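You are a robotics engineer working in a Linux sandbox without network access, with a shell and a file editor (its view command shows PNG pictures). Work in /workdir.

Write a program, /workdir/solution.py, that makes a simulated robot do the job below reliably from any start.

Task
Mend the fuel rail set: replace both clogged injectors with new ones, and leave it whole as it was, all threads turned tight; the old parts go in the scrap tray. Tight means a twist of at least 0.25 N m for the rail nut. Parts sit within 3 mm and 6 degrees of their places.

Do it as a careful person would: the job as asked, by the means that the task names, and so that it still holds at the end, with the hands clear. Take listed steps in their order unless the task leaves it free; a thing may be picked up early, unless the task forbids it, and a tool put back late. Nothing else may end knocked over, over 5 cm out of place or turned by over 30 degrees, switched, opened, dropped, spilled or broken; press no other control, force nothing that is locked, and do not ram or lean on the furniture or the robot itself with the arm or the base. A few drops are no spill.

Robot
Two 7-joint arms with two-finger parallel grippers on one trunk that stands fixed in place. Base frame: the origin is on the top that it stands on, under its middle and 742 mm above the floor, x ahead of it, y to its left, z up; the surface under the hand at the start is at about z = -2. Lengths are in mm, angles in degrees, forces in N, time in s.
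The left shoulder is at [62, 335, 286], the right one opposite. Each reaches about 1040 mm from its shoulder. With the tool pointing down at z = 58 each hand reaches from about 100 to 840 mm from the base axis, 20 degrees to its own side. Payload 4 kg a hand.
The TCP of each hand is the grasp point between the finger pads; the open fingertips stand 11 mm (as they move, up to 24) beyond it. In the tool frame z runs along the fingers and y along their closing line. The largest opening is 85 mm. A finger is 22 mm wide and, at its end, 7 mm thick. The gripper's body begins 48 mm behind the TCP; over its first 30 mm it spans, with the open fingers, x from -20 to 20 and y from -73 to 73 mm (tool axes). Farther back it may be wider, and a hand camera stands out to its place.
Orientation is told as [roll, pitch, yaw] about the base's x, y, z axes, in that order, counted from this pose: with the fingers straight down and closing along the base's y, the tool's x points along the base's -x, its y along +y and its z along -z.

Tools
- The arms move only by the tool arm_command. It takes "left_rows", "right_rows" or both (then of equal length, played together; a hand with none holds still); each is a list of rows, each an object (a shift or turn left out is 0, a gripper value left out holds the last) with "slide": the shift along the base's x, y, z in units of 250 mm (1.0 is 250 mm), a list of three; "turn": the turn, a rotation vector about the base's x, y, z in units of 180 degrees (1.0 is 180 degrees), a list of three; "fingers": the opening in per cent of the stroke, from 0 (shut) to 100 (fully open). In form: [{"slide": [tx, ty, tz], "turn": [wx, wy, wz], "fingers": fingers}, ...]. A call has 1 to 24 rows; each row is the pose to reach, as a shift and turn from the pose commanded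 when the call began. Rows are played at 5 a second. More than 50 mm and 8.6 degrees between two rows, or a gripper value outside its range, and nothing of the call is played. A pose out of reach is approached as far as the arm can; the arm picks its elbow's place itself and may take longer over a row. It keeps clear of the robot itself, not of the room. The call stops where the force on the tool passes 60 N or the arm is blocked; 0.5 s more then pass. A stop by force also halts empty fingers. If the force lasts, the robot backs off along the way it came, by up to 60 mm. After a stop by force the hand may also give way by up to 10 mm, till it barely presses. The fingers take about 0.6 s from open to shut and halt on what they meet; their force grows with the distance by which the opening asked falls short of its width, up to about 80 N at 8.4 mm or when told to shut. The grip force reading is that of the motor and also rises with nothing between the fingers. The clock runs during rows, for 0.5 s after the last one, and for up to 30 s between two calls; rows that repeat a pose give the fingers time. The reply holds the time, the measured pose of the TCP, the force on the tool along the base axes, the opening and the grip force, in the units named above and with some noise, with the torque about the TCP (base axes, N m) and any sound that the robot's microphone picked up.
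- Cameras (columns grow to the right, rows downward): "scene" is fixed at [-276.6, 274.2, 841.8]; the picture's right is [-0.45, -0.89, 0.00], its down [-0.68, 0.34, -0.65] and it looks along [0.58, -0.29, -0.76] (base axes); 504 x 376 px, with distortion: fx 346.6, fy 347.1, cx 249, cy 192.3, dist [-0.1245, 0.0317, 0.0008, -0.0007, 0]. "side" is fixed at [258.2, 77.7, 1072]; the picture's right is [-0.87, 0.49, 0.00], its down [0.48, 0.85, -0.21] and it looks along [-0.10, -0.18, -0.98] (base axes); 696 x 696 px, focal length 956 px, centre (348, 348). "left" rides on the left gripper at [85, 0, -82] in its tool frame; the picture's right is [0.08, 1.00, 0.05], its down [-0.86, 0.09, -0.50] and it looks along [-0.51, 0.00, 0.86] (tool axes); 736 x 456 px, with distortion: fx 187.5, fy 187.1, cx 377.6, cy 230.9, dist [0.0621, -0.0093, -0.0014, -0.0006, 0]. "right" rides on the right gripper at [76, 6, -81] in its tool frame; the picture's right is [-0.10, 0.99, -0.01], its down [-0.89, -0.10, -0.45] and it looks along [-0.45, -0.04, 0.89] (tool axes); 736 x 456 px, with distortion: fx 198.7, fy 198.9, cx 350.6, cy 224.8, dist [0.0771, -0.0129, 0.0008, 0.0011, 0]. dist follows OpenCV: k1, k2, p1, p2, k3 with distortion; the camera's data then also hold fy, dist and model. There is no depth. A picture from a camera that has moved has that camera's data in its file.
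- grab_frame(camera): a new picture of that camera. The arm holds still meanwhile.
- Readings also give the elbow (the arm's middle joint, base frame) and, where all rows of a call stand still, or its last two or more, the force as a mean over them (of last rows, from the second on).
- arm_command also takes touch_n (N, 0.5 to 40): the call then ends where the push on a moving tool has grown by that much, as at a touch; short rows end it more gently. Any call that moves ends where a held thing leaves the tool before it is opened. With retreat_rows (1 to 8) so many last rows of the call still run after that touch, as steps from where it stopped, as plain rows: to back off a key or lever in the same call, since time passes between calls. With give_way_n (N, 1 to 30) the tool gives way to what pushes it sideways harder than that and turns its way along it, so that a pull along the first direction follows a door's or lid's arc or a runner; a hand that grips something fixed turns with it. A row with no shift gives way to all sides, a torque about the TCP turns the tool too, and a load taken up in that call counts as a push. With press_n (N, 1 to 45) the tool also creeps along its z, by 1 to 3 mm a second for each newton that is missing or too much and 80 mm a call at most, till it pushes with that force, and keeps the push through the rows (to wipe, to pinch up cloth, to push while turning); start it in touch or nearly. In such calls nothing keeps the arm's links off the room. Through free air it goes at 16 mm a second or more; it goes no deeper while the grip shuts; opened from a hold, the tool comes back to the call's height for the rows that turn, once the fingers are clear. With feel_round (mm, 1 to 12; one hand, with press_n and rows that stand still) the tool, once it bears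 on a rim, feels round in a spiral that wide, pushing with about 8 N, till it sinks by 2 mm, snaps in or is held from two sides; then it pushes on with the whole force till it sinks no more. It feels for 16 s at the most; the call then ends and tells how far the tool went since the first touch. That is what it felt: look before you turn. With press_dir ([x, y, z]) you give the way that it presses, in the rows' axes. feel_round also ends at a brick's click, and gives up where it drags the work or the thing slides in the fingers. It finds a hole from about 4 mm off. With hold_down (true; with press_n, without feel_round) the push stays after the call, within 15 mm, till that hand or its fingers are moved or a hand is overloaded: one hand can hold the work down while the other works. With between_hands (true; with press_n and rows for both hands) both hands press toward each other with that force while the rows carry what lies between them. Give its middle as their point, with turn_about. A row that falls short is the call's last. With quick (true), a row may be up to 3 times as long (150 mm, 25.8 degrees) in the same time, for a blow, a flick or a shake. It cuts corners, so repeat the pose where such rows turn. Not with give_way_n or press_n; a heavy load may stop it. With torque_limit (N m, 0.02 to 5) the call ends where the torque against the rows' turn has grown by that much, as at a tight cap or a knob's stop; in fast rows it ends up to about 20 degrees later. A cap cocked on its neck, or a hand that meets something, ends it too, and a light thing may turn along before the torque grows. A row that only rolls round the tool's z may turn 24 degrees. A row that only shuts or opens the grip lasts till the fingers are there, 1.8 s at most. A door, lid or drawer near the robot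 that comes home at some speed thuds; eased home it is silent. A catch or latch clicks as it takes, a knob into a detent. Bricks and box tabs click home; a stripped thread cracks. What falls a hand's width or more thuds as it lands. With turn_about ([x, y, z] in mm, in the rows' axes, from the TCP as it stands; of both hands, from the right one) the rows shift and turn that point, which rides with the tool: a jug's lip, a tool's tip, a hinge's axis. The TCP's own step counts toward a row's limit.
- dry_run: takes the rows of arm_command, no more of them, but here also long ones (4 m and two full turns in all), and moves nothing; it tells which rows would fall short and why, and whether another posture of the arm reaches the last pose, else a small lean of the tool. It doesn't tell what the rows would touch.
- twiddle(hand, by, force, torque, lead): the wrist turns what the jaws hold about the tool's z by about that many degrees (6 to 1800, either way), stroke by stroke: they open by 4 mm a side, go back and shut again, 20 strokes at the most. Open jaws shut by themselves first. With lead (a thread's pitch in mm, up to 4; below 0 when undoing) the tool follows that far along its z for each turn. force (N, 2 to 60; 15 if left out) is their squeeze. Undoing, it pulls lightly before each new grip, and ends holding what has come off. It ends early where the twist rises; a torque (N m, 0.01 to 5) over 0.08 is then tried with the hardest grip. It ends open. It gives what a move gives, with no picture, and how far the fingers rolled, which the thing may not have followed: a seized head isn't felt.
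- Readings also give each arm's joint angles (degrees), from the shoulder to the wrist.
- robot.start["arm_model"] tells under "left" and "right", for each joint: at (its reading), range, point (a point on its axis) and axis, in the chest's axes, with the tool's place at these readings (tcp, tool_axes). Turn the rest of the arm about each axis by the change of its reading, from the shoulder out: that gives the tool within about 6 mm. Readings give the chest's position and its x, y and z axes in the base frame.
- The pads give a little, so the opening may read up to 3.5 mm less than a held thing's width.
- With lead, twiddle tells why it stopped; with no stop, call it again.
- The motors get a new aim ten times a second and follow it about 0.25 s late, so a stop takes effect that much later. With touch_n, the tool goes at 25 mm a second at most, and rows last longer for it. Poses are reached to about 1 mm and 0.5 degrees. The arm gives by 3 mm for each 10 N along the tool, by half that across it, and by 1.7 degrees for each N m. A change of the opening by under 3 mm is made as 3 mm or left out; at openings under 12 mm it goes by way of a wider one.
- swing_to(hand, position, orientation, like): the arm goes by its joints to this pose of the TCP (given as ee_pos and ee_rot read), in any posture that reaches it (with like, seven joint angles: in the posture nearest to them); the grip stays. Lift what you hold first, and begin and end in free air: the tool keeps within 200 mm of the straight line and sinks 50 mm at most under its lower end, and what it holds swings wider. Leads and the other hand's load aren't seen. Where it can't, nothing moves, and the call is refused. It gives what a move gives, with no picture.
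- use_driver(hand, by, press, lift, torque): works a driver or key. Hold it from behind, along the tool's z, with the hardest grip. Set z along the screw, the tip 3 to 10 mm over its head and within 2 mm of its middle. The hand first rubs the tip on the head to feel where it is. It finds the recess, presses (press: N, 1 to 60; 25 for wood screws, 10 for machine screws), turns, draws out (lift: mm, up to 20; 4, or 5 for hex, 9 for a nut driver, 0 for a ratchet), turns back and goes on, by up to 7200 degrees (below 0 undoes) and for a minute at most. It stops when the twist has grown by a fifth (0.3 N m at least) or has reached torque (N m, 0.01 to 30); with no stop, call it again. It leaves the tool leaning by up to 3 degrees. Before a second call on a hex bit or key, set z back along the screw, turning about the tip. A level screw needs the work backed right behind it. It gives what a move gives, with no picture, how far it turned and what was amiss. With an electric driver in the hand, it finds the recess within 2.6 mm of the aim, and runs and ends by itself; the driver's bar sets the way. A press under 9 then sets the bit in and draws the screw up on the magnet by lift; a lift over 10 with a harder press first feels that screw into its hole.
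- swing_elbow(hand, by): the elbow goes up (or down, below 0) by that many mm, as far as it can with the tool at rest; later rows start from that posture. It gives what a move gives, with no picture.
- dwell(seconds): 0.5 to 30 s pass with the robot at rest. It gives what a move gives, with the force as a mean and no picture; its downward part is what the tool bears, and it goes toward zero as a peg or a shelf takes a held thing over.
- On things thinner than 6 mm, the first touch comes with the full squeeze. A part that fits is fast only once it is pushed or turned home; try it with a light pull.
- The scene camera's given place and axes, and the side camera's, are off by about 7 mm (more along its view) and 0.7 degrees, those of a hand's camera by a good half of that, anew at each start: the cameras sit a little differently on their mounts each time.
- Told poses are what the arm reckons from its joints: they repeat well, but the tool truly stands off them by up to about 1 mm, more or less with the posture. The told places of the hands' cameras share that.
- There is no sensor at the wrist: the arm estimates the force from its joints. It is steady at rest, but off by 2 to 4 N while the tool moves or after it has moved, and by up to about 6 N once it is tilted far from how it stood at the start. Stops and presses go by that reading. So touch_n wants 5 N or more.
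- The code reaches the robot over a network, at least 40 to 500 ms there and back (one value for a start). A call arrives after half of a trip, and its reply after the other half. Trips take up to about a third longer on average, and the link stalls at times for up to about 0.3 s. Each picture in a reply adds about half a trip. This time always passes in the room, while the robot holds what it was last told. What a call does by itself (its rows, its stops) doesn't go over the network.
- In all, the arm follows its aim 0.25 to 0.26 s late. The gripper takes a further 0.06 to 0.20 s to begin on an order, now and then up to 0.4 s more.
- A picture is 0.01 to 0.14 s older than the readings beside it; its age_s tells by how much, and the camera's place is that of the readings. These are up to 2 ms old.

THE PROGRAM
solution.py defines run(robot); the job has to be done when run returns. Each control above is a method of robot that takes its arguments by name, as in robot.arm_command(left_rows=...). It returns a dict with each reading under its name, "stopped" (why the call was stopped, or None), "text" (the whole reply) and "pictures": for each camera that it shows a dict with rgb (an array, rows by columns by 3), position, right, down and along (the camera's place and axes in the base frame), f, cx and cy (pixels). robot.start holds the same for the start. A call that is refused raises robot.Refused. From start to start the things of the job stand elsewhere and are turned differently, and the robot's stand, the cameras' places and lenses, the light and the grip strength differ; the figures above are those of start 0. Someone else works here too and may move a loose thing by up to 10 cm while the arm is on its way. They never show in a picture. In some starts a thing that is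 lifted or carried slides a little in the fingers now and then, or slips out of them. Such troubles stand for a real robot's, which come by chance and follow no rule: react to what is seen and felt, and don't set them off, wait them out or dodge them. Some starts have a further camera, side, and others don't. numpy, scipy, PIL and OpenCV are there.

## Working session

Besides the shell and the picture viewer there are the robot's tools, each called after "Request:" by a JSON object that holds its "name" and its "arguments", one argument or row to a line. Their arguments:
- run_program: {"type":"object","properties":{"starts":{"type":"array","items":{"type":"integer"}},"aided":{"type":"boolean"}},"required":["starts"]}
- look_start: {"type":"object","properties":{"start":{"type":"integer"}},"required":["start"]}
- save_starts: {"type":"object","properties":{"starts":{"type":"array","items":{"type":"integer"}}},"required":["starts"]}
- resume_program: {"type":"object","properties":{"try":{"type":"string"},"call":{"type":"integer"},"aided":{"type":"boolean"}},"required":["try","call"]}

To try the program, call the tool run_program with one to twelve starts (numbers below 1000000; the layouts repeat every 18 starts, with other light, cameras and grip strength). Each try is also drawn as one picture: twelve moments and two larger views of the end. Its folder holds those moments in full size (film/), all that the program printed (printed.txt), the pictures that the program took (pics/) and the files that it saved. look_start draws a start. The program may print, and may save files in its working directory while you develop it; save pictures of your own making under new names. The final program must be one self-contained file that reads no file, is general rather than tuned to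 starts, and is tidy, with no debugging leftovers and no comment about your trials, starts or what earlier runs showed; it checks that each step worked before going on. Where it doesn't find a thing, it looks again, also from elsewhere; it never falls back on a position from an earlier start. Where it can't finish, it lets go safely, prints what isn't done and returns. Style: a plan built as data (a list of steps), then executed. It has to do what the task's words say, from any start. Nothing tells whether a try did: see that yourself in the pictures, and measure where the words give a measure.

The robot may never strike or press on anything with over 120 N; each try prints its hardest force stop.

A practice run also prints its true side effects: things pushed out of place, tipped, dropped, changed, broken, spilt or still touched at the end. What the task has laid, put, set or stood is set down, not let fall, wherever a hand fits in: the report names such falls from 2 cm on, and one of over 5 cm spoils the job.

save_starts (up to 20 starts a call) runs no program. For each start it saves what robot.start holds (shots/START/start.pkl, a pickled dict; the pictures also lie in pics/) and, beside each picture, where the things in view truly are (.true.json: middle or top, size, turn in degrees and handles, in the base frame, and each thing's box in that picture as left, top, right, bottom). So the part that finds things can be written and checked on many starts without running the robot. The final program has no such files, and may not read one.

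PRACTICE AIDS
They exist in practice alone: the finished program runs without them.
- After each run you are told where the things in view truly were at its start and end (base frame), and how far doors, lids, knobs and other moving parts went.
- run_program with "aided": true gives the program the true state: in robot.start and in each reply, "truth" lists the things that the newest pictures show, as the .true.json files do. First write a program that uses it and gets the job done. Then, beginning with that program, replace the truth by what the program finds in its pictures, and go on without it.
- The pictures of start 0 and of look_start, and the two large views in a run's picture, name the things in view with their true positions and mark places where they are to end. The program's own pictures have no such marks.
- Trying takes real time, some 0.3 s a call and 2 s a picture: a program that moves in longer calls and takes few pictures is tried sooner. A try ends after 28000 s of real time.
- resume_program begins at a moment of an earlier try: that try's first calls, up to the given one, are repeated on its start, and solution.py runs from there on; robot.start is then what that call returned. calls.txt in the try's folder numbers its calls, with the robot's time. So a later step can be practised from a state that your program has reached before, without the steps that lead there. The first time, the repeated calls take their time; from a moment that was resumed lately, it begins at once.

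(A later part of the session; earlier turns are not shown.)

```bash
cd /workdir/dev; cat src/h_worker.py
```

```text
# ---------------------------------------------------------------- looking, taking and putting down

SURVEY = [((280, 130, 380), 75), ((260, 130, 380), -165), ((280, 480, 380), 90)]
WIDER_SURVEY = [((200, 60, 300), 170), ((420, 330, 400), 0), ((150, 560, 300), -10), ((330, 0, 420), 0)]
UNSEEN_SPACE = [box((130, 900), (-450, 450), (-10, 160)), box((380, 900), (-450, 450), (-10, 310))]
CLOSE_LOOKS, FAR_LOOKS = (75, 120, 170, 230), (210, 270, 330)
MEETING_PLACES = np.array([(280, 0, 290), (330, 0, 380), (230, 0, 330), (400, 0, 450),
                           (150, 0, 330), (170, 0, 270), (160, 70, 310), (160, -70, 310)], float)
DETOUR = 5.0
DRAG = 45.0
GIVING_HAND = Solid(gripper_parts(20 + PLAY) + WRIST_PARTS)


def cheapest(options, room_of, least, ample=15.0):
    """The choice with the lowest cost among pairs (cost, choice), where a lack of room adds to the cost."""
    lowest, best = np.inf, None
    for cost, choice in sorted(options, key=lambda option: option[0]):
        if cost >= lowest:
            break
        room = room_of(choice)
        cost += 4 * max(0.0, (ample - room) / (ample - least)) ** 2
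        if room >= least and cost < lowest:
            lowest, best = cost, choice
    if best is None:
        raise NoRoom("there is no pose with room enough")
    return best


def taking_facings(thing, taker, grip):
    """The costs of the facings with which a hand can take a thing out of the other one's grip, and bring it home."""
    return {facing: cost + strain(taker.side, thing.top_grasp(facing, thing.home).tool)
            for facing, cost in thing.facings.items()
            if GIVING_HAND.clearance(thing.top_grasp(facing, grip).tool(hand_points(OPEN / 2)), 12) >= 12}


class Worker:
    """Both hands at the bench."""

    def __init__(self, robot):
        readings = dict(robot.start)
        self.hands = [Hand(robot, name, readings) for name in ("left", "right")]
        self.overviews = {hand: [(robot.start["pictures"][hand.name], self.robot_parts(hand))] for hand in self.hands}
        self.bench, self.tried = None, []
        self.troubles = Trouble, robot.Refused, ValueError

    def other(self, hand):
        return self.hands[hand is self.hands[0]]

    def holder_of(self, thing):
        return next((hand for hand in self.hands if hand.held is thing), None)

    def surroundings(self, *leave_out):
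        held = [hand.held for hand in self.hands]
        return STAND_PARTS + (self.bench.parts([*held, *leave_out]) if self.bench else UNSEEN_SPACE)

    def travel(self, hand, goal, gap=None):
        table = box((-300, 1200), (-1200, 1200), (-99, self.bench.table if self.bench else 0))
        obstacles = Solid(self.surroundings() + self.other(hand).parts() + [table])
        for _ in range(2):
            if hand.is_wound_up():
                with contextlib.suppress(NoRoom):
                    hand.travel(hand.rest, obstacles)
                    hand.unwind()
            hand.travel(goal, obstacles, gap, self.bench and self.bench.hazard)
            if not hand.is_wound_up():
                break

    def send_to_rest(self, hand):
        if not hand.is_at(hand.rest, 10):
            self.travel(hand, hand.rest)
            hand.unwind()

    def go(self, hand, goal, gap=None):
        """Brings a hand to a pose, with the other one out of the way."""
        self.send_to_rest(self.other(hand))
        self.travel(hand, goal, gap)

    def choose(self, options, leave_out=(), least=2.0, ample=15.0):
        """The best of options (cost, hand, tool poses, opening, ...), less its cost. Those tried before cost more."""
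        solids = {hand: Solid(self.surroundings(*leave_out) + self.other(hand).parts(self.other(hand).rest))
                  for hand in self.hands}
        gauge = functools.cache(lambda hand, gap: hand.gauge(solids[hand], gap))

        def cost_of(cost, hand, poses):
            tried = sum(user is hand and norm(pose.at - poses[0].at) < 10 and abs(pose.axes - poses[0].axes).max() < 0.2
                        for user, pose in self.tried)
            return cost + max(strain(hand.side, pose) for pose in poses) + tried

        def room_of(choice):
            hand, poses, gap = choice[:3]
            points = hand_points(round(gap))
            lowest = min((pose(points)[:, 2] + 20 * (points[:, 2] > -20)).min() for pose in poses)
            return min(map(gauge(hand, gap), poses)) if lowest > self.bench.table + 10 else -np.inf

        choice = cheapest([(cost_of(*option[:3]), option[1:]) for option in options], room_of, least, ample)
        self.tried.append((choice[0], choice[1][0]))
        return choice

    def robot_parts(self, hand):
        """What a hand's camera may see of the arms and their loads."""
        return hand.arm_parts() + hand.pose.place(hand.load) + self.other(hand).parts()

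    def look(self, hand, thing=None):
        """A view without the robot and, if a thing is looked for, without what could be taken for it."""
        view = hand.look().without(self.robot_parts(hand) + (self.bench.lookalikes(thing) if thing else STAND_PARTS))
        if thing:
            view.empty = view.without(self.surroundings(thing)).clear
        return view

    def survey(self, spots):
        """Takes overviews from these spots, sets the cameras right, and returns the views of all overviews so far."""
        views = []
        for hand, overviews in self.overviews.items():
            for place, facing in spots:
                self.go(hand, from_above(np.multiply(place, (1, hand.side, 1)), facing * hand.side), OPEN)
                overviews.append((hand.take_picture(), self.robot_parts(hand)))
            hand.calibrate([picture for picture, _ in overviews])
            views += [hand.look(picture).without(parts + STAND_PARTS) for picture, parts in overviews]
        return views

    def look_at(self, place, distances, hands, thing=None, count=2):
        """Views of a place from different sides."""
        views, blockers = [], Solid(self.surroundings(thing))
        poses = [(distance / 100 + norm(tilt) / 25, from_above(place, facing).turned(tilt).backed(distance))
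                 for facing in range(0, 360, 30) for distance in distances
                 for tilt in [ORIGIN] + [25 * turn(Z * way) @ X for way in range(0, 360, 90)]]
        for _ in range(count):
            options = []
            for hand, (cost, pose) in itertools.product(hands, poses):
                eye = pose(hand.mount.at)
                if all(angle_between(eye - place, view.camera.at - place) > 28 for view in views):
                    cost += 3 * (blockers.clearance(np.linspace(place + 12 * Z, eye, 30)) < 2)
                    cost += hand.reach_to(place) / 600 + norm(hand.aim.way_to(pose)[1]) / 500
                    options.append((cost, hand, [pose], hand.gap if hand.held else OPEN))
            hand, (pose,), gap = self.choose(options, least=10, ample=45)
            self.go(hand, pose, gap)
            views.append(self.look(hand, thing))
            hands = [hand]
        return views

    def look_at_tray(self, hands):
        """Finds the tray anew, and returns the view that shows it."""
        for distances in ((150, 190), FAR_LOOKS[1:]):
            views = self.look_at(self.bench.tray.at, distances, hands, count=1)
            found = find_tray(views, self.bench.table)
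            if found and TRAY_SIDES[0] < 2 * found[1] < TRAY_SIDES[1]:
                self.bench.tray, self.bench.tray_half = found
                return views
        raise Trouble("the scrap tray is not in view")

    def locate(self, thing):
        """Finds a thing anew, round its last known place or else all over the table, and returns views that show it."""
        table = self.bench.table
        below = np.array([*thing.middle()[:2], table + 12])
        spots = sorted(box((160, 440), (-450, -150, 150, 450), below[2:]), key=lambda spot: norm(spot - below))
        looks = [(thing.middle(), CLOSE_LOOKS)] * (not thing.lost) + [(spot, FAR_LOOKS) for spot in (below, *spots)]
        for place, distances in looks:
            with contextlib.suppress(NoRoom):
                for _ in range(3):
                    views = self.look_at(place, distances, self.hands, thing)
                    pose, match = thing.find(views, place, distances[0] + 50, table)
                    if match < FAINT_MATCH:
                        break
                    if match > GOOD_MATCH and distances == CLOSE_LOOKS and norm(thing.middle(pose) - place) < 35:
                        thing.seen_at(pose)
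                        return views
                    place, distances = thing.middle(pose), CLOSE_LOOKS
        raise Trouble(f"the {thing.name} is nowhere to be seen")

    def close_on(self, hand, thing, grasp):
        """Goes the last way to a grasp and shuts the fingers."""
        hand.settle(grasp.tool.backed(20))
        if hand.feel(grasp.tool.at - hand.aim.at):
            if norm(hand.pose.at - grasp.tool.at) > 4:
                raise Trouble(f"the fingers met something on their way to the {thing.name}")
            hand.settle(hand.pose.backed(1.5))
        hand.set_gap(0)
        if not -3.5 < hand.gap - grasp.width < 8:
            raise Trouble(f"the fingers did not shut on the {thing.name}")

    def lift(self, hand, thing, grasp, distance=30):
        """Draws a gripped thing straight up."""
        hand.take(thing, grasp)
        if thing.mounted:
            thing.mounted, thing.taker, thing.home = False, hand, thing.home or hand.pose @ hand.grip
        goal = hand.aim.moved(distance * Z)
        hand.shift(distance * Z, 2)
        if not hand.is_at(goal, 5):
            hand.ease_off()
            thing.mounted = norm(hand.leave().pose.at - thing.home.at) < 10
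            raise Trouble(f"the {thing.name} does not come up")

    def drag_out(self, thing):
        """Draws a thing out of a cramped place, under the tips of the shut fingers."""
        points, obstacles, options = wireframe(thing.parts(), 10), Solid(self.surroundings(thing)), []
        ways = [turn(Z * way) @ X for way in range(0, 360, 20)]
        way = max(ways, key=lambda way: sum(obstacles.clearance(points + far * way) / far for far in (8, 20, DRAG)))
        top, tips = np.array([*thing.middle()[:2], points[:, 2].max()]), box((-9, 9), (-5, 5), (fingertip(0),))
        for facing, tilt in itertools.product(range(0, 360, 20), [ORIGIN, *(20 * np.array(ways[::2]))]):
            tool = from_above(ORIGIN, facing).turned(tilt)
            tool = tool.moved(top - np.average(tool(tips), axis=0, weights=np.exp(-tool(tips)[:, 2])))
            poses = [tool.moved(shift) for shift in (20 * Z, ORIGIN, DRAG / 2 * way, DRAG * way)]
            options += [(norm(tilt) / 10 + hand.reach_to(top) / 600, hand, poses, 1) for hand in self.hands]
        hand, poses, gap = self.choose(options, [thing], least=0, ample=8)
        self.go(hand, poses[0], gap)
        if hand.feel(-34 * Z):
            hand.shift(-4 * Z)
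            hand.shift(DRAG * way, 4, touch_n=30)
            thing.pose = thing.pose.moved(DRAG / 2 * way)
        hand.move(hand.aim.moved(25 * Z), 12)

    def pick_up(self, thing, cost_of=lambda hand, hold, grip: 0.0):
        """Takes a loose thing by the best grasp, with cost_of added, and returns the hand."""
        views = self.locate(thing)
        if self.bench.is_in_tray(thing, slack=25):
            self.look_at_tray(self.hands)

        def choose(keep=None):
            options = []
            for hand, grasp in itertools.product(self.hands, thing.grasps(self.bench.table)):
                poses = [grasp.tool.backed(distance) for distance in (0, 20, 40)]
                cost = grasp.cost + cost_of(hand, grasp.hold, grasp.tool.inverse() @ thing.pose)
                cost -= hand is keep and hand.is_at(poses[-1], 10)
                options += [(cost + extra, hand, poses, grasp.width + play, grasp)
                            for play, extra in ((PLAY, 0), (PLAY / 2, 4))]
            try:
                return self.choose(options, [thing], least=-1, ample=8)
            except NoRoom:
                if self.bench.is_in_tray(thing):
                    raise
            self.drag_out(thing)
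            raise Trouble(f"the {thing.name} lay too cramped to be gripped")

        hand, poses, gap, grasp = choose()
        self.go(hand, poses[-1], gap)
        views.append(self.look(hand, thing))
        pose, match = thing.fit(views, thing.pose)
        if min(match, thing.fit(views[-1:], pose)[1]) >= FAINT_MATCH:
            thing.seen_at(pose)
        elif sample(views[-1].empty, views[-1].project(thing.middle() + lathe((0, 6)))).all():
            raise Trouble(f"the {thing.name} is no longer where it was")
        self.tried.pop()
        hand, poses, gap, grasp = choose(hand)
        if not hand.is_at(poses[-1], 10) or abs(hand.gap - gap) > 3:
            self.go(hand, poses[-1], gap)
        self.close_on(hand, thing, grasp)
        self.lift(hand, thing, grasp)
        return hand

    def fetch(self, thing):
        """Gets a thing into a hand that holds it by its top and can bring it home, and returns that hand."""
        def cost_of(hand, hold, grip):
            if hold == "top":
                costs = [strain(hand.side, home @ grip.inverse()) + (thing.taker is self.other(hand))
                         for home in thing.homes()]
            else:
                costs = taking_facings(thing, self.other(hand), grip).values() if hold == "side" else []
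            return min([DETOUR, *costs])

        for _ in range(6):
            hand = self.holder_of(thing) or self.pick_up(thing, cost_of)
            if cost_of(hand, hand.grasp.hold, hand.grip) >= DETOUR:
                self.park(hand, [thing.taker] if thing.taker else self.hands)
            elif hand.grasp.hold == "side":
                return self.hand_over(hand, self.other(hand))
            else:
                return hand
        raise Trouble(f"no hand can bring the {thing.name} to its place")

    def let_go(self, hand):
        """Opens the fingers and draws back."""
        if hand.held:
            hand.leave()
        hand.set_gap(min(hand.gap + PLAY, OPEN))
        hand.move(hand.aim.backed(35), 12)

    def park(self, hand, reachers):
        """Sets the held thing down, best where these hands can reach it and after a short way over bare table."""
        thing, options = hand.held, []
        tool = Pose(ORIGIN, tilted(hand.aim.axes, 180) if hand.grasp.laying is None else hand.grasp.laying)
        tool = tool.moved(-thing.middle(tool @ hand.grip) * (1, 1, 0) - tool(np.vstack(hand.load))[:, 2].min() * Z)
        next_grasp = min(replace(thing, pose=tool @ hand.grip).grasps(0), key=lambda grasp: grasp.cost)
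        tools = [tool, next_grasp.tool] if next_grasp.hold == "awkward" else [tool]
        footprint, room_at = wireframe([tool(np.vstack(hand.load))], 30), self.bench.free_room([thing])
        for place in box(range(120, 640, 25), range(-575, 576, 25), (self.bench.table,)):
            if room_at(place[None]) > 35 and 250 < hand.reach_to(place) < 700:
                way = norm(place - hand.aim.at) * (1 + 2 * np.mean(room_at(np.linspace(hand.aim.at, place)) < 5))
                missed = sum(not 315 < user.reach_to(place) < 660 for user in reachers)
                for yaw in range(0, 360, 15 if thing is self.bench.rail or len(tools) > 1 else 45):
                    room = room_at(upright(place, yaw)(footprint)).min()
                    if room > 15:
                        cost = (way + abs(wrap(yaw))) / 400 + max(0, 3 - room / 20) ** 2 + 2 * DETOUR * missed
                        options.append((cost, hand, [upright(place, yaw) @ tool for tool in tools], hand.gap + PLAY))
        tool = self.choose(options, least=10, ample=40)[1][0]
        self.go(hand, tool.moved(22 * Z))
        hand.check_grip()
        if not hand.feel((self.bench.table - 20 - hand.aim(hand_points(round(hand.gap)))[:, 2].min()) * Z):
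            raise Trouble(f"the {thing.name} did not come down on the table")
        self.let_go(hand)

    def lower_home(self, hand, above, slack, offsets, force=TOUCH):
        """Lowers the held thing to within slack of its home's height; where it lands higher, tries beside."""
        thing, options = hand.held, []
        for home in thing.homes():
            tool = hand.tool_for_load(home).moved((above + 10) * Z)
            options.append((abs(joints_for(hand.side, tool)[6]) / 200, hand, [tool], hand.gap + PLAY, home))
        _, (hover,), _, home = self.choose(options, least=-3, ample=3)
        self.go(hand, hover)
        for dx, dy, yaw in offsets:
            if not hand.check_grip():
                raise Trouble(f"the {thing.name} has turned in the fingers")
            tool = hand.tool_for_load(home)
            hand.settle(tool.nudged((dx, dy, 0, 0, 0, yaw)).moved(above * Z))
            hand.feel(-(above + 8) * Z, force)
            if hand.pose.at[2] < tool.at[2] + slack:
                return
            hand.shift((tool.at[2] + above - hand.pose.at[2]) * Z)
        raise Trouble(f"the {thing.name} does not go into its place")

    def meeting_poses(self, giver, taker):
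        """Where one hand holds out its thing, where the other takes it by its top, and with which facing."""
        thing, options, places = giver.held, [], zip(MEETING_PLACES, self.bench.hazard(MEETING_PLACES))
        facings = taking_facings(thing, taker, giver.grip)
        facings = {facing: cost for facing, cost in facings.items() if cost < min(facings.values()) + 1}
        for (place, hazard), toward, rise, roll in itertools.product(places, (70, 90, 110, 130), (15, 35, 55, 75),
                                                                     range(0, 360, 20)):
            axis = turn(Z * toward * taker.side) @ turn(Y * -rise) @ X
            pose = Pose(place, axes_from(axis, Z) @ turn(Z * roll))
            giving = giver.tool_for_load(pose)
            cost = strain(giver.side, giving) + hazard / 2
            if cost < 4:
                for facing, extra in facings.items():
                    taking = thing.top_grasp(facing, pose).tool
                    options.append((cost + extra + strain(taker.side, taking), (giving, taking, facing)))
        room = {hand: hand.gauge(Solid(self.surroundings()), OPEN / 2) for hand in self.hands}
        return cheapest(options, lambda choice: min(room[giver](choice[0]), room[taker](choice[1])), 25, 50)

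    def see_held_out(self, giver, taker, taking):
        """Fits a thing that may have slid in one hand. The other looks from two sides and ends ready to take it."""
        thing, gap, views = giver.held, giver.held.top_width + 2 * PLAY, []
        asides = [taking.nudged((0, 0, 0, *change)).backed(distance) for distance in (40, 80)
                  for change in (70 * Z, -70 * Z, -35 * Y, 35 * X, -35 * X)]
        room = taker.gauge(Solid(self.surroundings() + giver.parts()), gap)
        for pose in cheapest([(strain(taker.side, pose), pose) for pose in asides], room, 10), taking.backed(30):
            self.travel(taker, pose, gap)
            views.append(self.look_between(taker))
        views.append(self.look_between(giver))
        tips, expected = giver.pose.backed(4 - fingertip(giver.gap)), giver.pose @ giver.grip
        slid = [tips.nudged((aside, 0, sunk, 0, tilt, 0)) @ tips.inverse() @ expected
                for aside, sunk, tilt in itertools.product((-4, 0, 4), (-3, 1, 5, 9), range(-24, 25, 8))]
        slid.sort(key=lambda pose: -thing.overlap(views, pose))
        return max((thing.fit(views, pose) for pose in [expected] + slid[:8]), key=lambda fit: fit[1])

    def hand_over(self, giver, taker):
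        """Passes a thing that is held by its side to a hand that takes it by its top."""
        thing = giver.held
        giving, taking, facing = self.meeting_poses(giver, taker)
        self.go(giver, giving)
        thing.pose, match = self.see_held_out(giver, taker, taking)
        if match < FAINT_MATCH - 0.1:
            self.park(giver, self.hands)
            raise Trouble(f"the {thing.name} did not lie in the hand as expected")
        giver.grip, grasp = giver.pose.inverse() @ thing.pose, thing.top_grasp(facing)
        self.close_on(taker, thing, grasp)
        taker.take(thing, grasp)
        self.let_go(giver)
        views = [self.look_between(hand) for hand in (taker, giver)]
        taker.know_grip(thing.fit_in_hand([view.seen_from(taker.pose) for view in views], taker.grip), views[0])
        return taker

    def look_between(self, hand):
        other = self.other(hand)
        return hand.look().without(other.pose.place(gripper_parts(other.gap)))

    def draw_back(self):
        """Takes the hands away from whatever they were at. An empty one lets go first; a load is to be gripped anew."""
        for hand in sorted(self.hands, key=lambda hand: bool(hand.held)):
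            if not hand.is_at(hand.rest, 10):
                if hand.held:
                    hand.grasp.hold, hand.grasp.laying = "awkward", None
                else:
                    hand.set_gap(min(hand.gap + PLAY / 2, OPEN))
                way = 30 * (Z if hand.held else -hand.aim.axes[:, 2])
                room = hand.gauge(Solid(self.other(hand).arm_parts() + STAND_PARTS))
                if room(hand.aim.moved(way)) > min(room(hand.aim) - 3, 10):
                    hand.shift(way, 6)
```

```bash
cd /workdir; cp solution_049.py.bak solution.py; cd dev; cat src/g_bench.py
```

```text
# ---------------------------------------------------------------- the bench

def find_set(views):
    """The manifold's frame and the scale of the set, from the mounted rail; None if it isn't seen."""
    rough = blue_streak(views, RAIL_HEIGHT + 20, 250)
    if rough is None:
        return None
    pose = rough[0] if rough[0].axes[0, 1] > 0 else rough[0].turned(Z * 180)

    def rail(x):
        return pose.nudged((*x[:3], 0, 0, x[3])) @ upright(-22 * x[4] * Z)

    def shape(x):
        nuts = [rail(x)(np.array([stud, 0, 32]) * x[4]) for stud in STUDS]
        return rail_outlines(rail(x), x[4], [nut + NUT * x[4] for nut in nuts])[:1] + [
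            outline for nut in nuts for outline in nut_outlines(upright(nut), x[4])]

    fits = []
    for start in ((0, 0, 0, 0, scale) for scale in (0.92, 0.97, 1.02, 1.07)):
        x, shares = align(views, lambda x: shape(x + start), (8, 5, 8, 2, 0.04))
        fits.append((shares[0] + shares[1:].mean(), x + start))
    x = max(fits, key=lambda fit: fit[0])[1]
    return rail(x) @ upright(-RAIL_HEIGHT * x[4] * Z), x[4]


def find_tray(views, table):
    """The square scrap tray's pose and half its side; None if it isn't seen."""
    chart, rim = (Chart(*WORK_AREA, table + height, 2.5) for height in (0, TRAY_HEIGHT))
    red = np.minimum(*(level.votes(views, lambda view: view.mask("red")) for level in (chart, rim)))
    for pose, (length, width) in map(rectangle, chart.patches(red > 0.55, 6000, 40000)):
        if length < 1.5 * width:
            def tray(x):
                return pose.nudged((x[0], x[1], 0, 0, 0, x[2])), (length + width) / 4 + x[3]

            def shape(x):
                placed, half = tray(x)
                return [("red", [placed(box((-half, half), (-half, half), (0, TRAY_HEIGHT)))], [])]

            return tray(align(views, shape, (8, 8, 5, 8), (8, 6, 4, 3, 3))[0])
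    return None


def find_holder(views, frame, scale):
    """The parts of the spares holder, a black plate with two pale sockets beside the manifold, if it is seen."""
    places = frame(box(np.r_[-360:-190:3, 190:360:3], np.arange(-90, 90, 3), (0,)))
    plate = np.vstack([box((-19, 19), np.linspace(-54, 54, 6), (4,)), box((-8, 8), (-54, 54), (4,))])
    sockets = np.vstack([lathe((21, 10.5), sides=6) + (0, y, 0) for y in (-32, 32)])
    around = np.vstack([box((-29, 29), np.linspace(-54, 54, 4), (0,)), box((-12, 12), (-64, 64), (0,))])
    pale, dark = (offsets * scale @ frame.axes.T for offsets in (np.vstack([sockets, around]), plate))
    contrasts = contrast(views, places, pale, dark)
    if contrasts.max() < 0.35:
        return []

    def holder(x):
        return Pose(places[contrasts.argmax()] + (*x, 0), frame.axes).place(HOLDER, scale)

    def shape(x):
        plate, *sockets = holder(x)
        return [("dark", [plate], sockets), ("light", sockets, [])]

    return holder(align(views, shape, (3, 3), (3, 2.5, 2))[0])


def find_leaflet(views, frame):
    """The space that the leaflet takes up behind the manifold, from print that two views both show.

    If too little of it is matched, that is all the space in which it may stand.
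    """
    sheet = frame @ Pose(180 * Y, turn(X * (90 - LEAFLET_LEAN)))
    grid = sheet(Chart((-450, 450), (0, 340), 0, 1.0).points)
    sift, features, points = cv2.SIFT_create(contrastThreshold=0.02), [], []
    for view in views:
        pixels = view.project(grid)
        clear = cv2.erode(np.uint8(sample(view.clear, pixels) > 0.99), np.ones((9, 9)))
        spots, descriptors = sift.detectAndCompute(np.uint8(sample(view.tint("light"), pixels).clip(0, 255)), clear)
        if len(spots) > 2:
            rays = unit([grid[round(spot.pt[1]), round(spot.pt[0])] - view.camera.at for spot in spots])
            features.append((view.camera.at, rays, descriptors))
    for (eye, rays, descriptors), (other_eye, other_rays, others) in itertools.combinations(features, 2):
        for best, second in cv2.BFMatcher().knnMatch(descriptors, others, k=2):
            a, b = rays[best.queryIdx], other_rays[best.trainIdx]
            if best.distance < 0.8 * second.distance and angle_between(a, b) > 8:
                ways = np.column_stack([a, -b, unit(np.cross(a, b))])
                along, other_along, miss = np.linalg.solve(ways, other_eye - eye)
                if abs(miss) < 6 and min(along, other_along) > 0:
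                    points.append(eye + along * a)
    points = np.array([point for point in points if 15 < frame.local(point)[2] < 320]).reshape(-1, 3)
    best = np.zeros((0, 3))
    for yaw, foot in itertools.product(range(-24, 25), range(100, 320, 3)):
        stand = frame @ upright(foot * Y, yaw)
        local = stand.local(points)
        on_sheet = local[abs(local[:, 1] - local[:, 2] * np.tan(np.radians(LEAFLET_LEAN))) < 6]
        if len(on_sheet) > len(best):
            best, pose = on_sheet, stand
    if len(best) < 25:
        return (frame @ upright(125 * Y))(LEAFLET * (400, 1, 1))
    left, right = np.percentile(best[:, 0], (0.5, 99.5))
    half = max((right - left) / 2 + 35, LEAFLET_WIDTH - (right - left) / 2)
    return (pose @ upright((left + right) / 2 * X))(LEAFLET * (half, 1, 1))


def plain_table(views, chart):
    """Which points of a chart the views show as bare table: even, and of the colour that most of it has."""
    def plain(view):
        logs = np.log(cv2.GaussianBlur(view.rgb, (0, 0), 1.5) + 10)
        hues = logs - logs.mean(2, keepdims=True)
        pixels = view.project(chart.points[view.shows(chart.points)]).astype(int)
        usual = np.median(hues[pixels[:, 1], pixels[:, 0]], axis=0) if len(pixels) else ORIGIN
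        even = cv2.morphologyEx(logs.mean(2), cv2.MORPH_GRADIENT, np.ones((5, 5))) < 0.15
        return (even & (norm(hues - usual) < 0.08)) & view.clear

    return chart.votes(views, plain) > 0.6


def green_places(views, table):
    """Places on the table where the views agree that something green lies or stands, the likeliest first."""
    places = []
    for height in (10, 38):
        chart = Chart(*WORK_AREA, table + height, 2.5)
        votes = chart.votes(views, lambda view: view.mask("green"))
        for level in (0.3, 0.6):
            places += [(len(patch) * level, patch.mean(0)) for patch in chart.patches(votes > level, 100, 2500)]
    chosen = []
    for _, place in sorted(places, key=lambda place: -place[0]):
        if all(norm((place - other)[:2]) > 28 for other in chosen):
            chosen.append(place)
    return chosen


def find_spares(views, table, scale):
    """The loose new injectors, the likeliest first."""
    spares = []
    for place in green_places(views, table)[:5]:
        patch = place + box((-8, 0, 8), (-8, 0, 8), (0,))
        showing = [view for view in views if sample(view.mask("green"), view.project(patch)).mean() > 0.15]
        spare = Injector(upright(place), scale, mounted=False)
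        spare.pose, match = spare.find(showing, place, 30, table)
        if match > FAINT_MATCH and all(norm(spare.middle() - other.middle()) > 18 for other in spares):
            spares.append(spare)
    return spares


class Bench:
    """What is known about the table and the things on it."""

    def __init__(self, views):
        found = find_set(views)
        if found is None:
            raise Trouble("the fuel rail is not in view")
        self.frame, self.scale = found
        self.rail = Rail(self.spot(0, RAIL_HEIGHT), self.scale)
        self.nuts = [Nut(self.spot(x, NUT_HEIGHT), self.scale) for x in STUDS]
        self.studs = [nut.pose.at for nut in self.nuts]
        self.seated = [Injector(self.spot(x, SEAT_HEIGHT), self.scale) for x in SEATS]
        self.leaflet = find_leaflet(views, self.frame)
        views = [view.without([self.leaflet] + self.rail.parts()) for view in views]
        self.clogged_seats = self.find_clogged(views)
        for seat in self.clogged_seats:
            self.seated[seat].tint = "brown"
        views = [view.without(part for injector in self.seated for part in injector.parts()) for view in views]
        self.tray, self.tray_half = find_tray(views, self.table) or (None, None)
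        self.spares = find_spares(views, self.table, self.scale)[:2]
        if self.tray is None or len(self.spares) < 2:
            raise Trouble("the scrap tray or a new injector is not in view")
        views = [view.without(self.frame.place(MANIFOLD, self.scale)) for view in views]
        self.holder = find_holder(views, self.frame, self.scale)
        self.chart = Chart((60, 700), (-620, 620), self.table, 5)
        near_set = (abs(self.frame.local(self.chart.points)[..., :2]) < (550, 380)).all(2)
        self.bare = plain_table(views, self.chart) & near_set
        self.things = [self.rail, *self.nuts, *self.seated, *self.spares]

    def find_clogged(self, views):
        """The two seats whose injectors are not green."""
        greens = np.array([injector.overlap(views) for injector in self.seated])
        order = np.argsort(greens)
        if greens[order[2]] < 0.15 + greens[order[1]]:
            raise Trouble("the clogged injectors cannot be told from the good ones")
        return sorted(order[:2])

    @property
    def table(self):
        return self.frame.at[2]

    def spot(self, x, height):
        return self.frame @ upright(np.array([x, 0, height]) * self.scale)

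    def fit_to_ear(self, views, number):
        """Takes the set's height from close views of the rail's ear under a nut, and the stud's place from the nut."""
        covers = [part for nut in self.nuts for part in nut.parts()]

        def shape(x):
            return rail_outlines(self.rail.pose.nudged((0, x[0], x[1], 0, 0, x[2])), self.scale, covers)[:1]

        rise = align(views, shape, (2, 3, 0.5))[0][1] * Z
        self.frame, self.rail.pose = self.frame.moved(rise), self.rail.pose.moved(rise)
        self.studs[number] = np.array([*self.nuts[number].pose.at[:2], self.spot(0, NUT_HEIGHT).at[2]])

    def fit_to_studs(self):
        """Takes the manifold's frame from where the studs were seen to come through the rail's ears."""
        first, second = self.studs
        self.scale = norm(second - first) / (STUDS[1] - STUDS[0])
        self.frame = upright((first + second) / 2 - NUT_HEIGHT * self.scale * Z, heading(second - first))
        self.rail.pose = self.spot(0, RAIL_HEIGHT)
        for injector, x in zip(self.seated, SEATS):
            injector.pose = injector.home = self.spot(x, SEAT_HEIGHT)
        for thing in self.things:
            thing.scale = self.scale

    def tray_parts(self):
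        wall = box((self.tray_half - 6, self.tray_half), (-self.tray_half, self.tray_half), (0, TRAY_HEIGHT + 1))
        return [self.tray.turned(Z * way)(wall) for way in range(0, 360, 90)]

    def is_in_tray(self, thing, slack=-8):
        return abs(self.tray.local(thing.middle())[:2]).max() < self.tray_half + slack

    def parts(self, leave_out):
        """All that stands on the table."""
        things = [thing for thing in self.things if thing not in leave_out and not thing.lost]
        return (self.frame.place(MANIFOLD, self.scale) + [self.leaflet, self.frame(HIDDEN_SPACE)] + self.tray_parts()
                + self.holder + [part for thing in things for part in thing.parts()])

    def lookalikes(self, thing):
        """The parts that could be taken for a thing."""
        others = [other for other in self.things if other.name == thing.name and other is not thing]
        leaflet_pictures = (3 * self.leaflet + self.leaflet.mean(0)) / 4
        fixtures = self.holder[1:] + [leaflet_pictures] if thing in self.nuts else STAND_PARTS
        return [part for other in others for part in other.parts()] + fixtures

    def free_room(self, leave_out):
        """A function that tells how far points are from anything that is not bare table."""
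        def cells(points):
            return ((points - self.chart.points[0, 0]) / self.chart.step)[..., 1::-1]

        free = np.pad(np.uint8(self.bare)[1:-1, 1:-1], 1)
        for part in self.parts(leave_out) + STAND_PARTS:
            paint(free, cells(part), 0)
        room = cv2.distanceTransform(free, cv2.DIST_L2, 5) * self.chart.step
        return lambda points: sample(room, cells(points))

    def hazard(self, points):
        """How hard it is to fetch what falls at these points: most among the runners and behind them."""
        x, y, height = self.frame.local(points).T
        from_runners = np.hypot((abs(x) - 130).clip(0), (20 - y).clip(0))
        cramped = np.exp(-self.free_room(self.things)(points) / 25)
        return (0.2 + 0.4 * cramped + np.exp(-from_runners / 50)) * (1 + height / 300)
```

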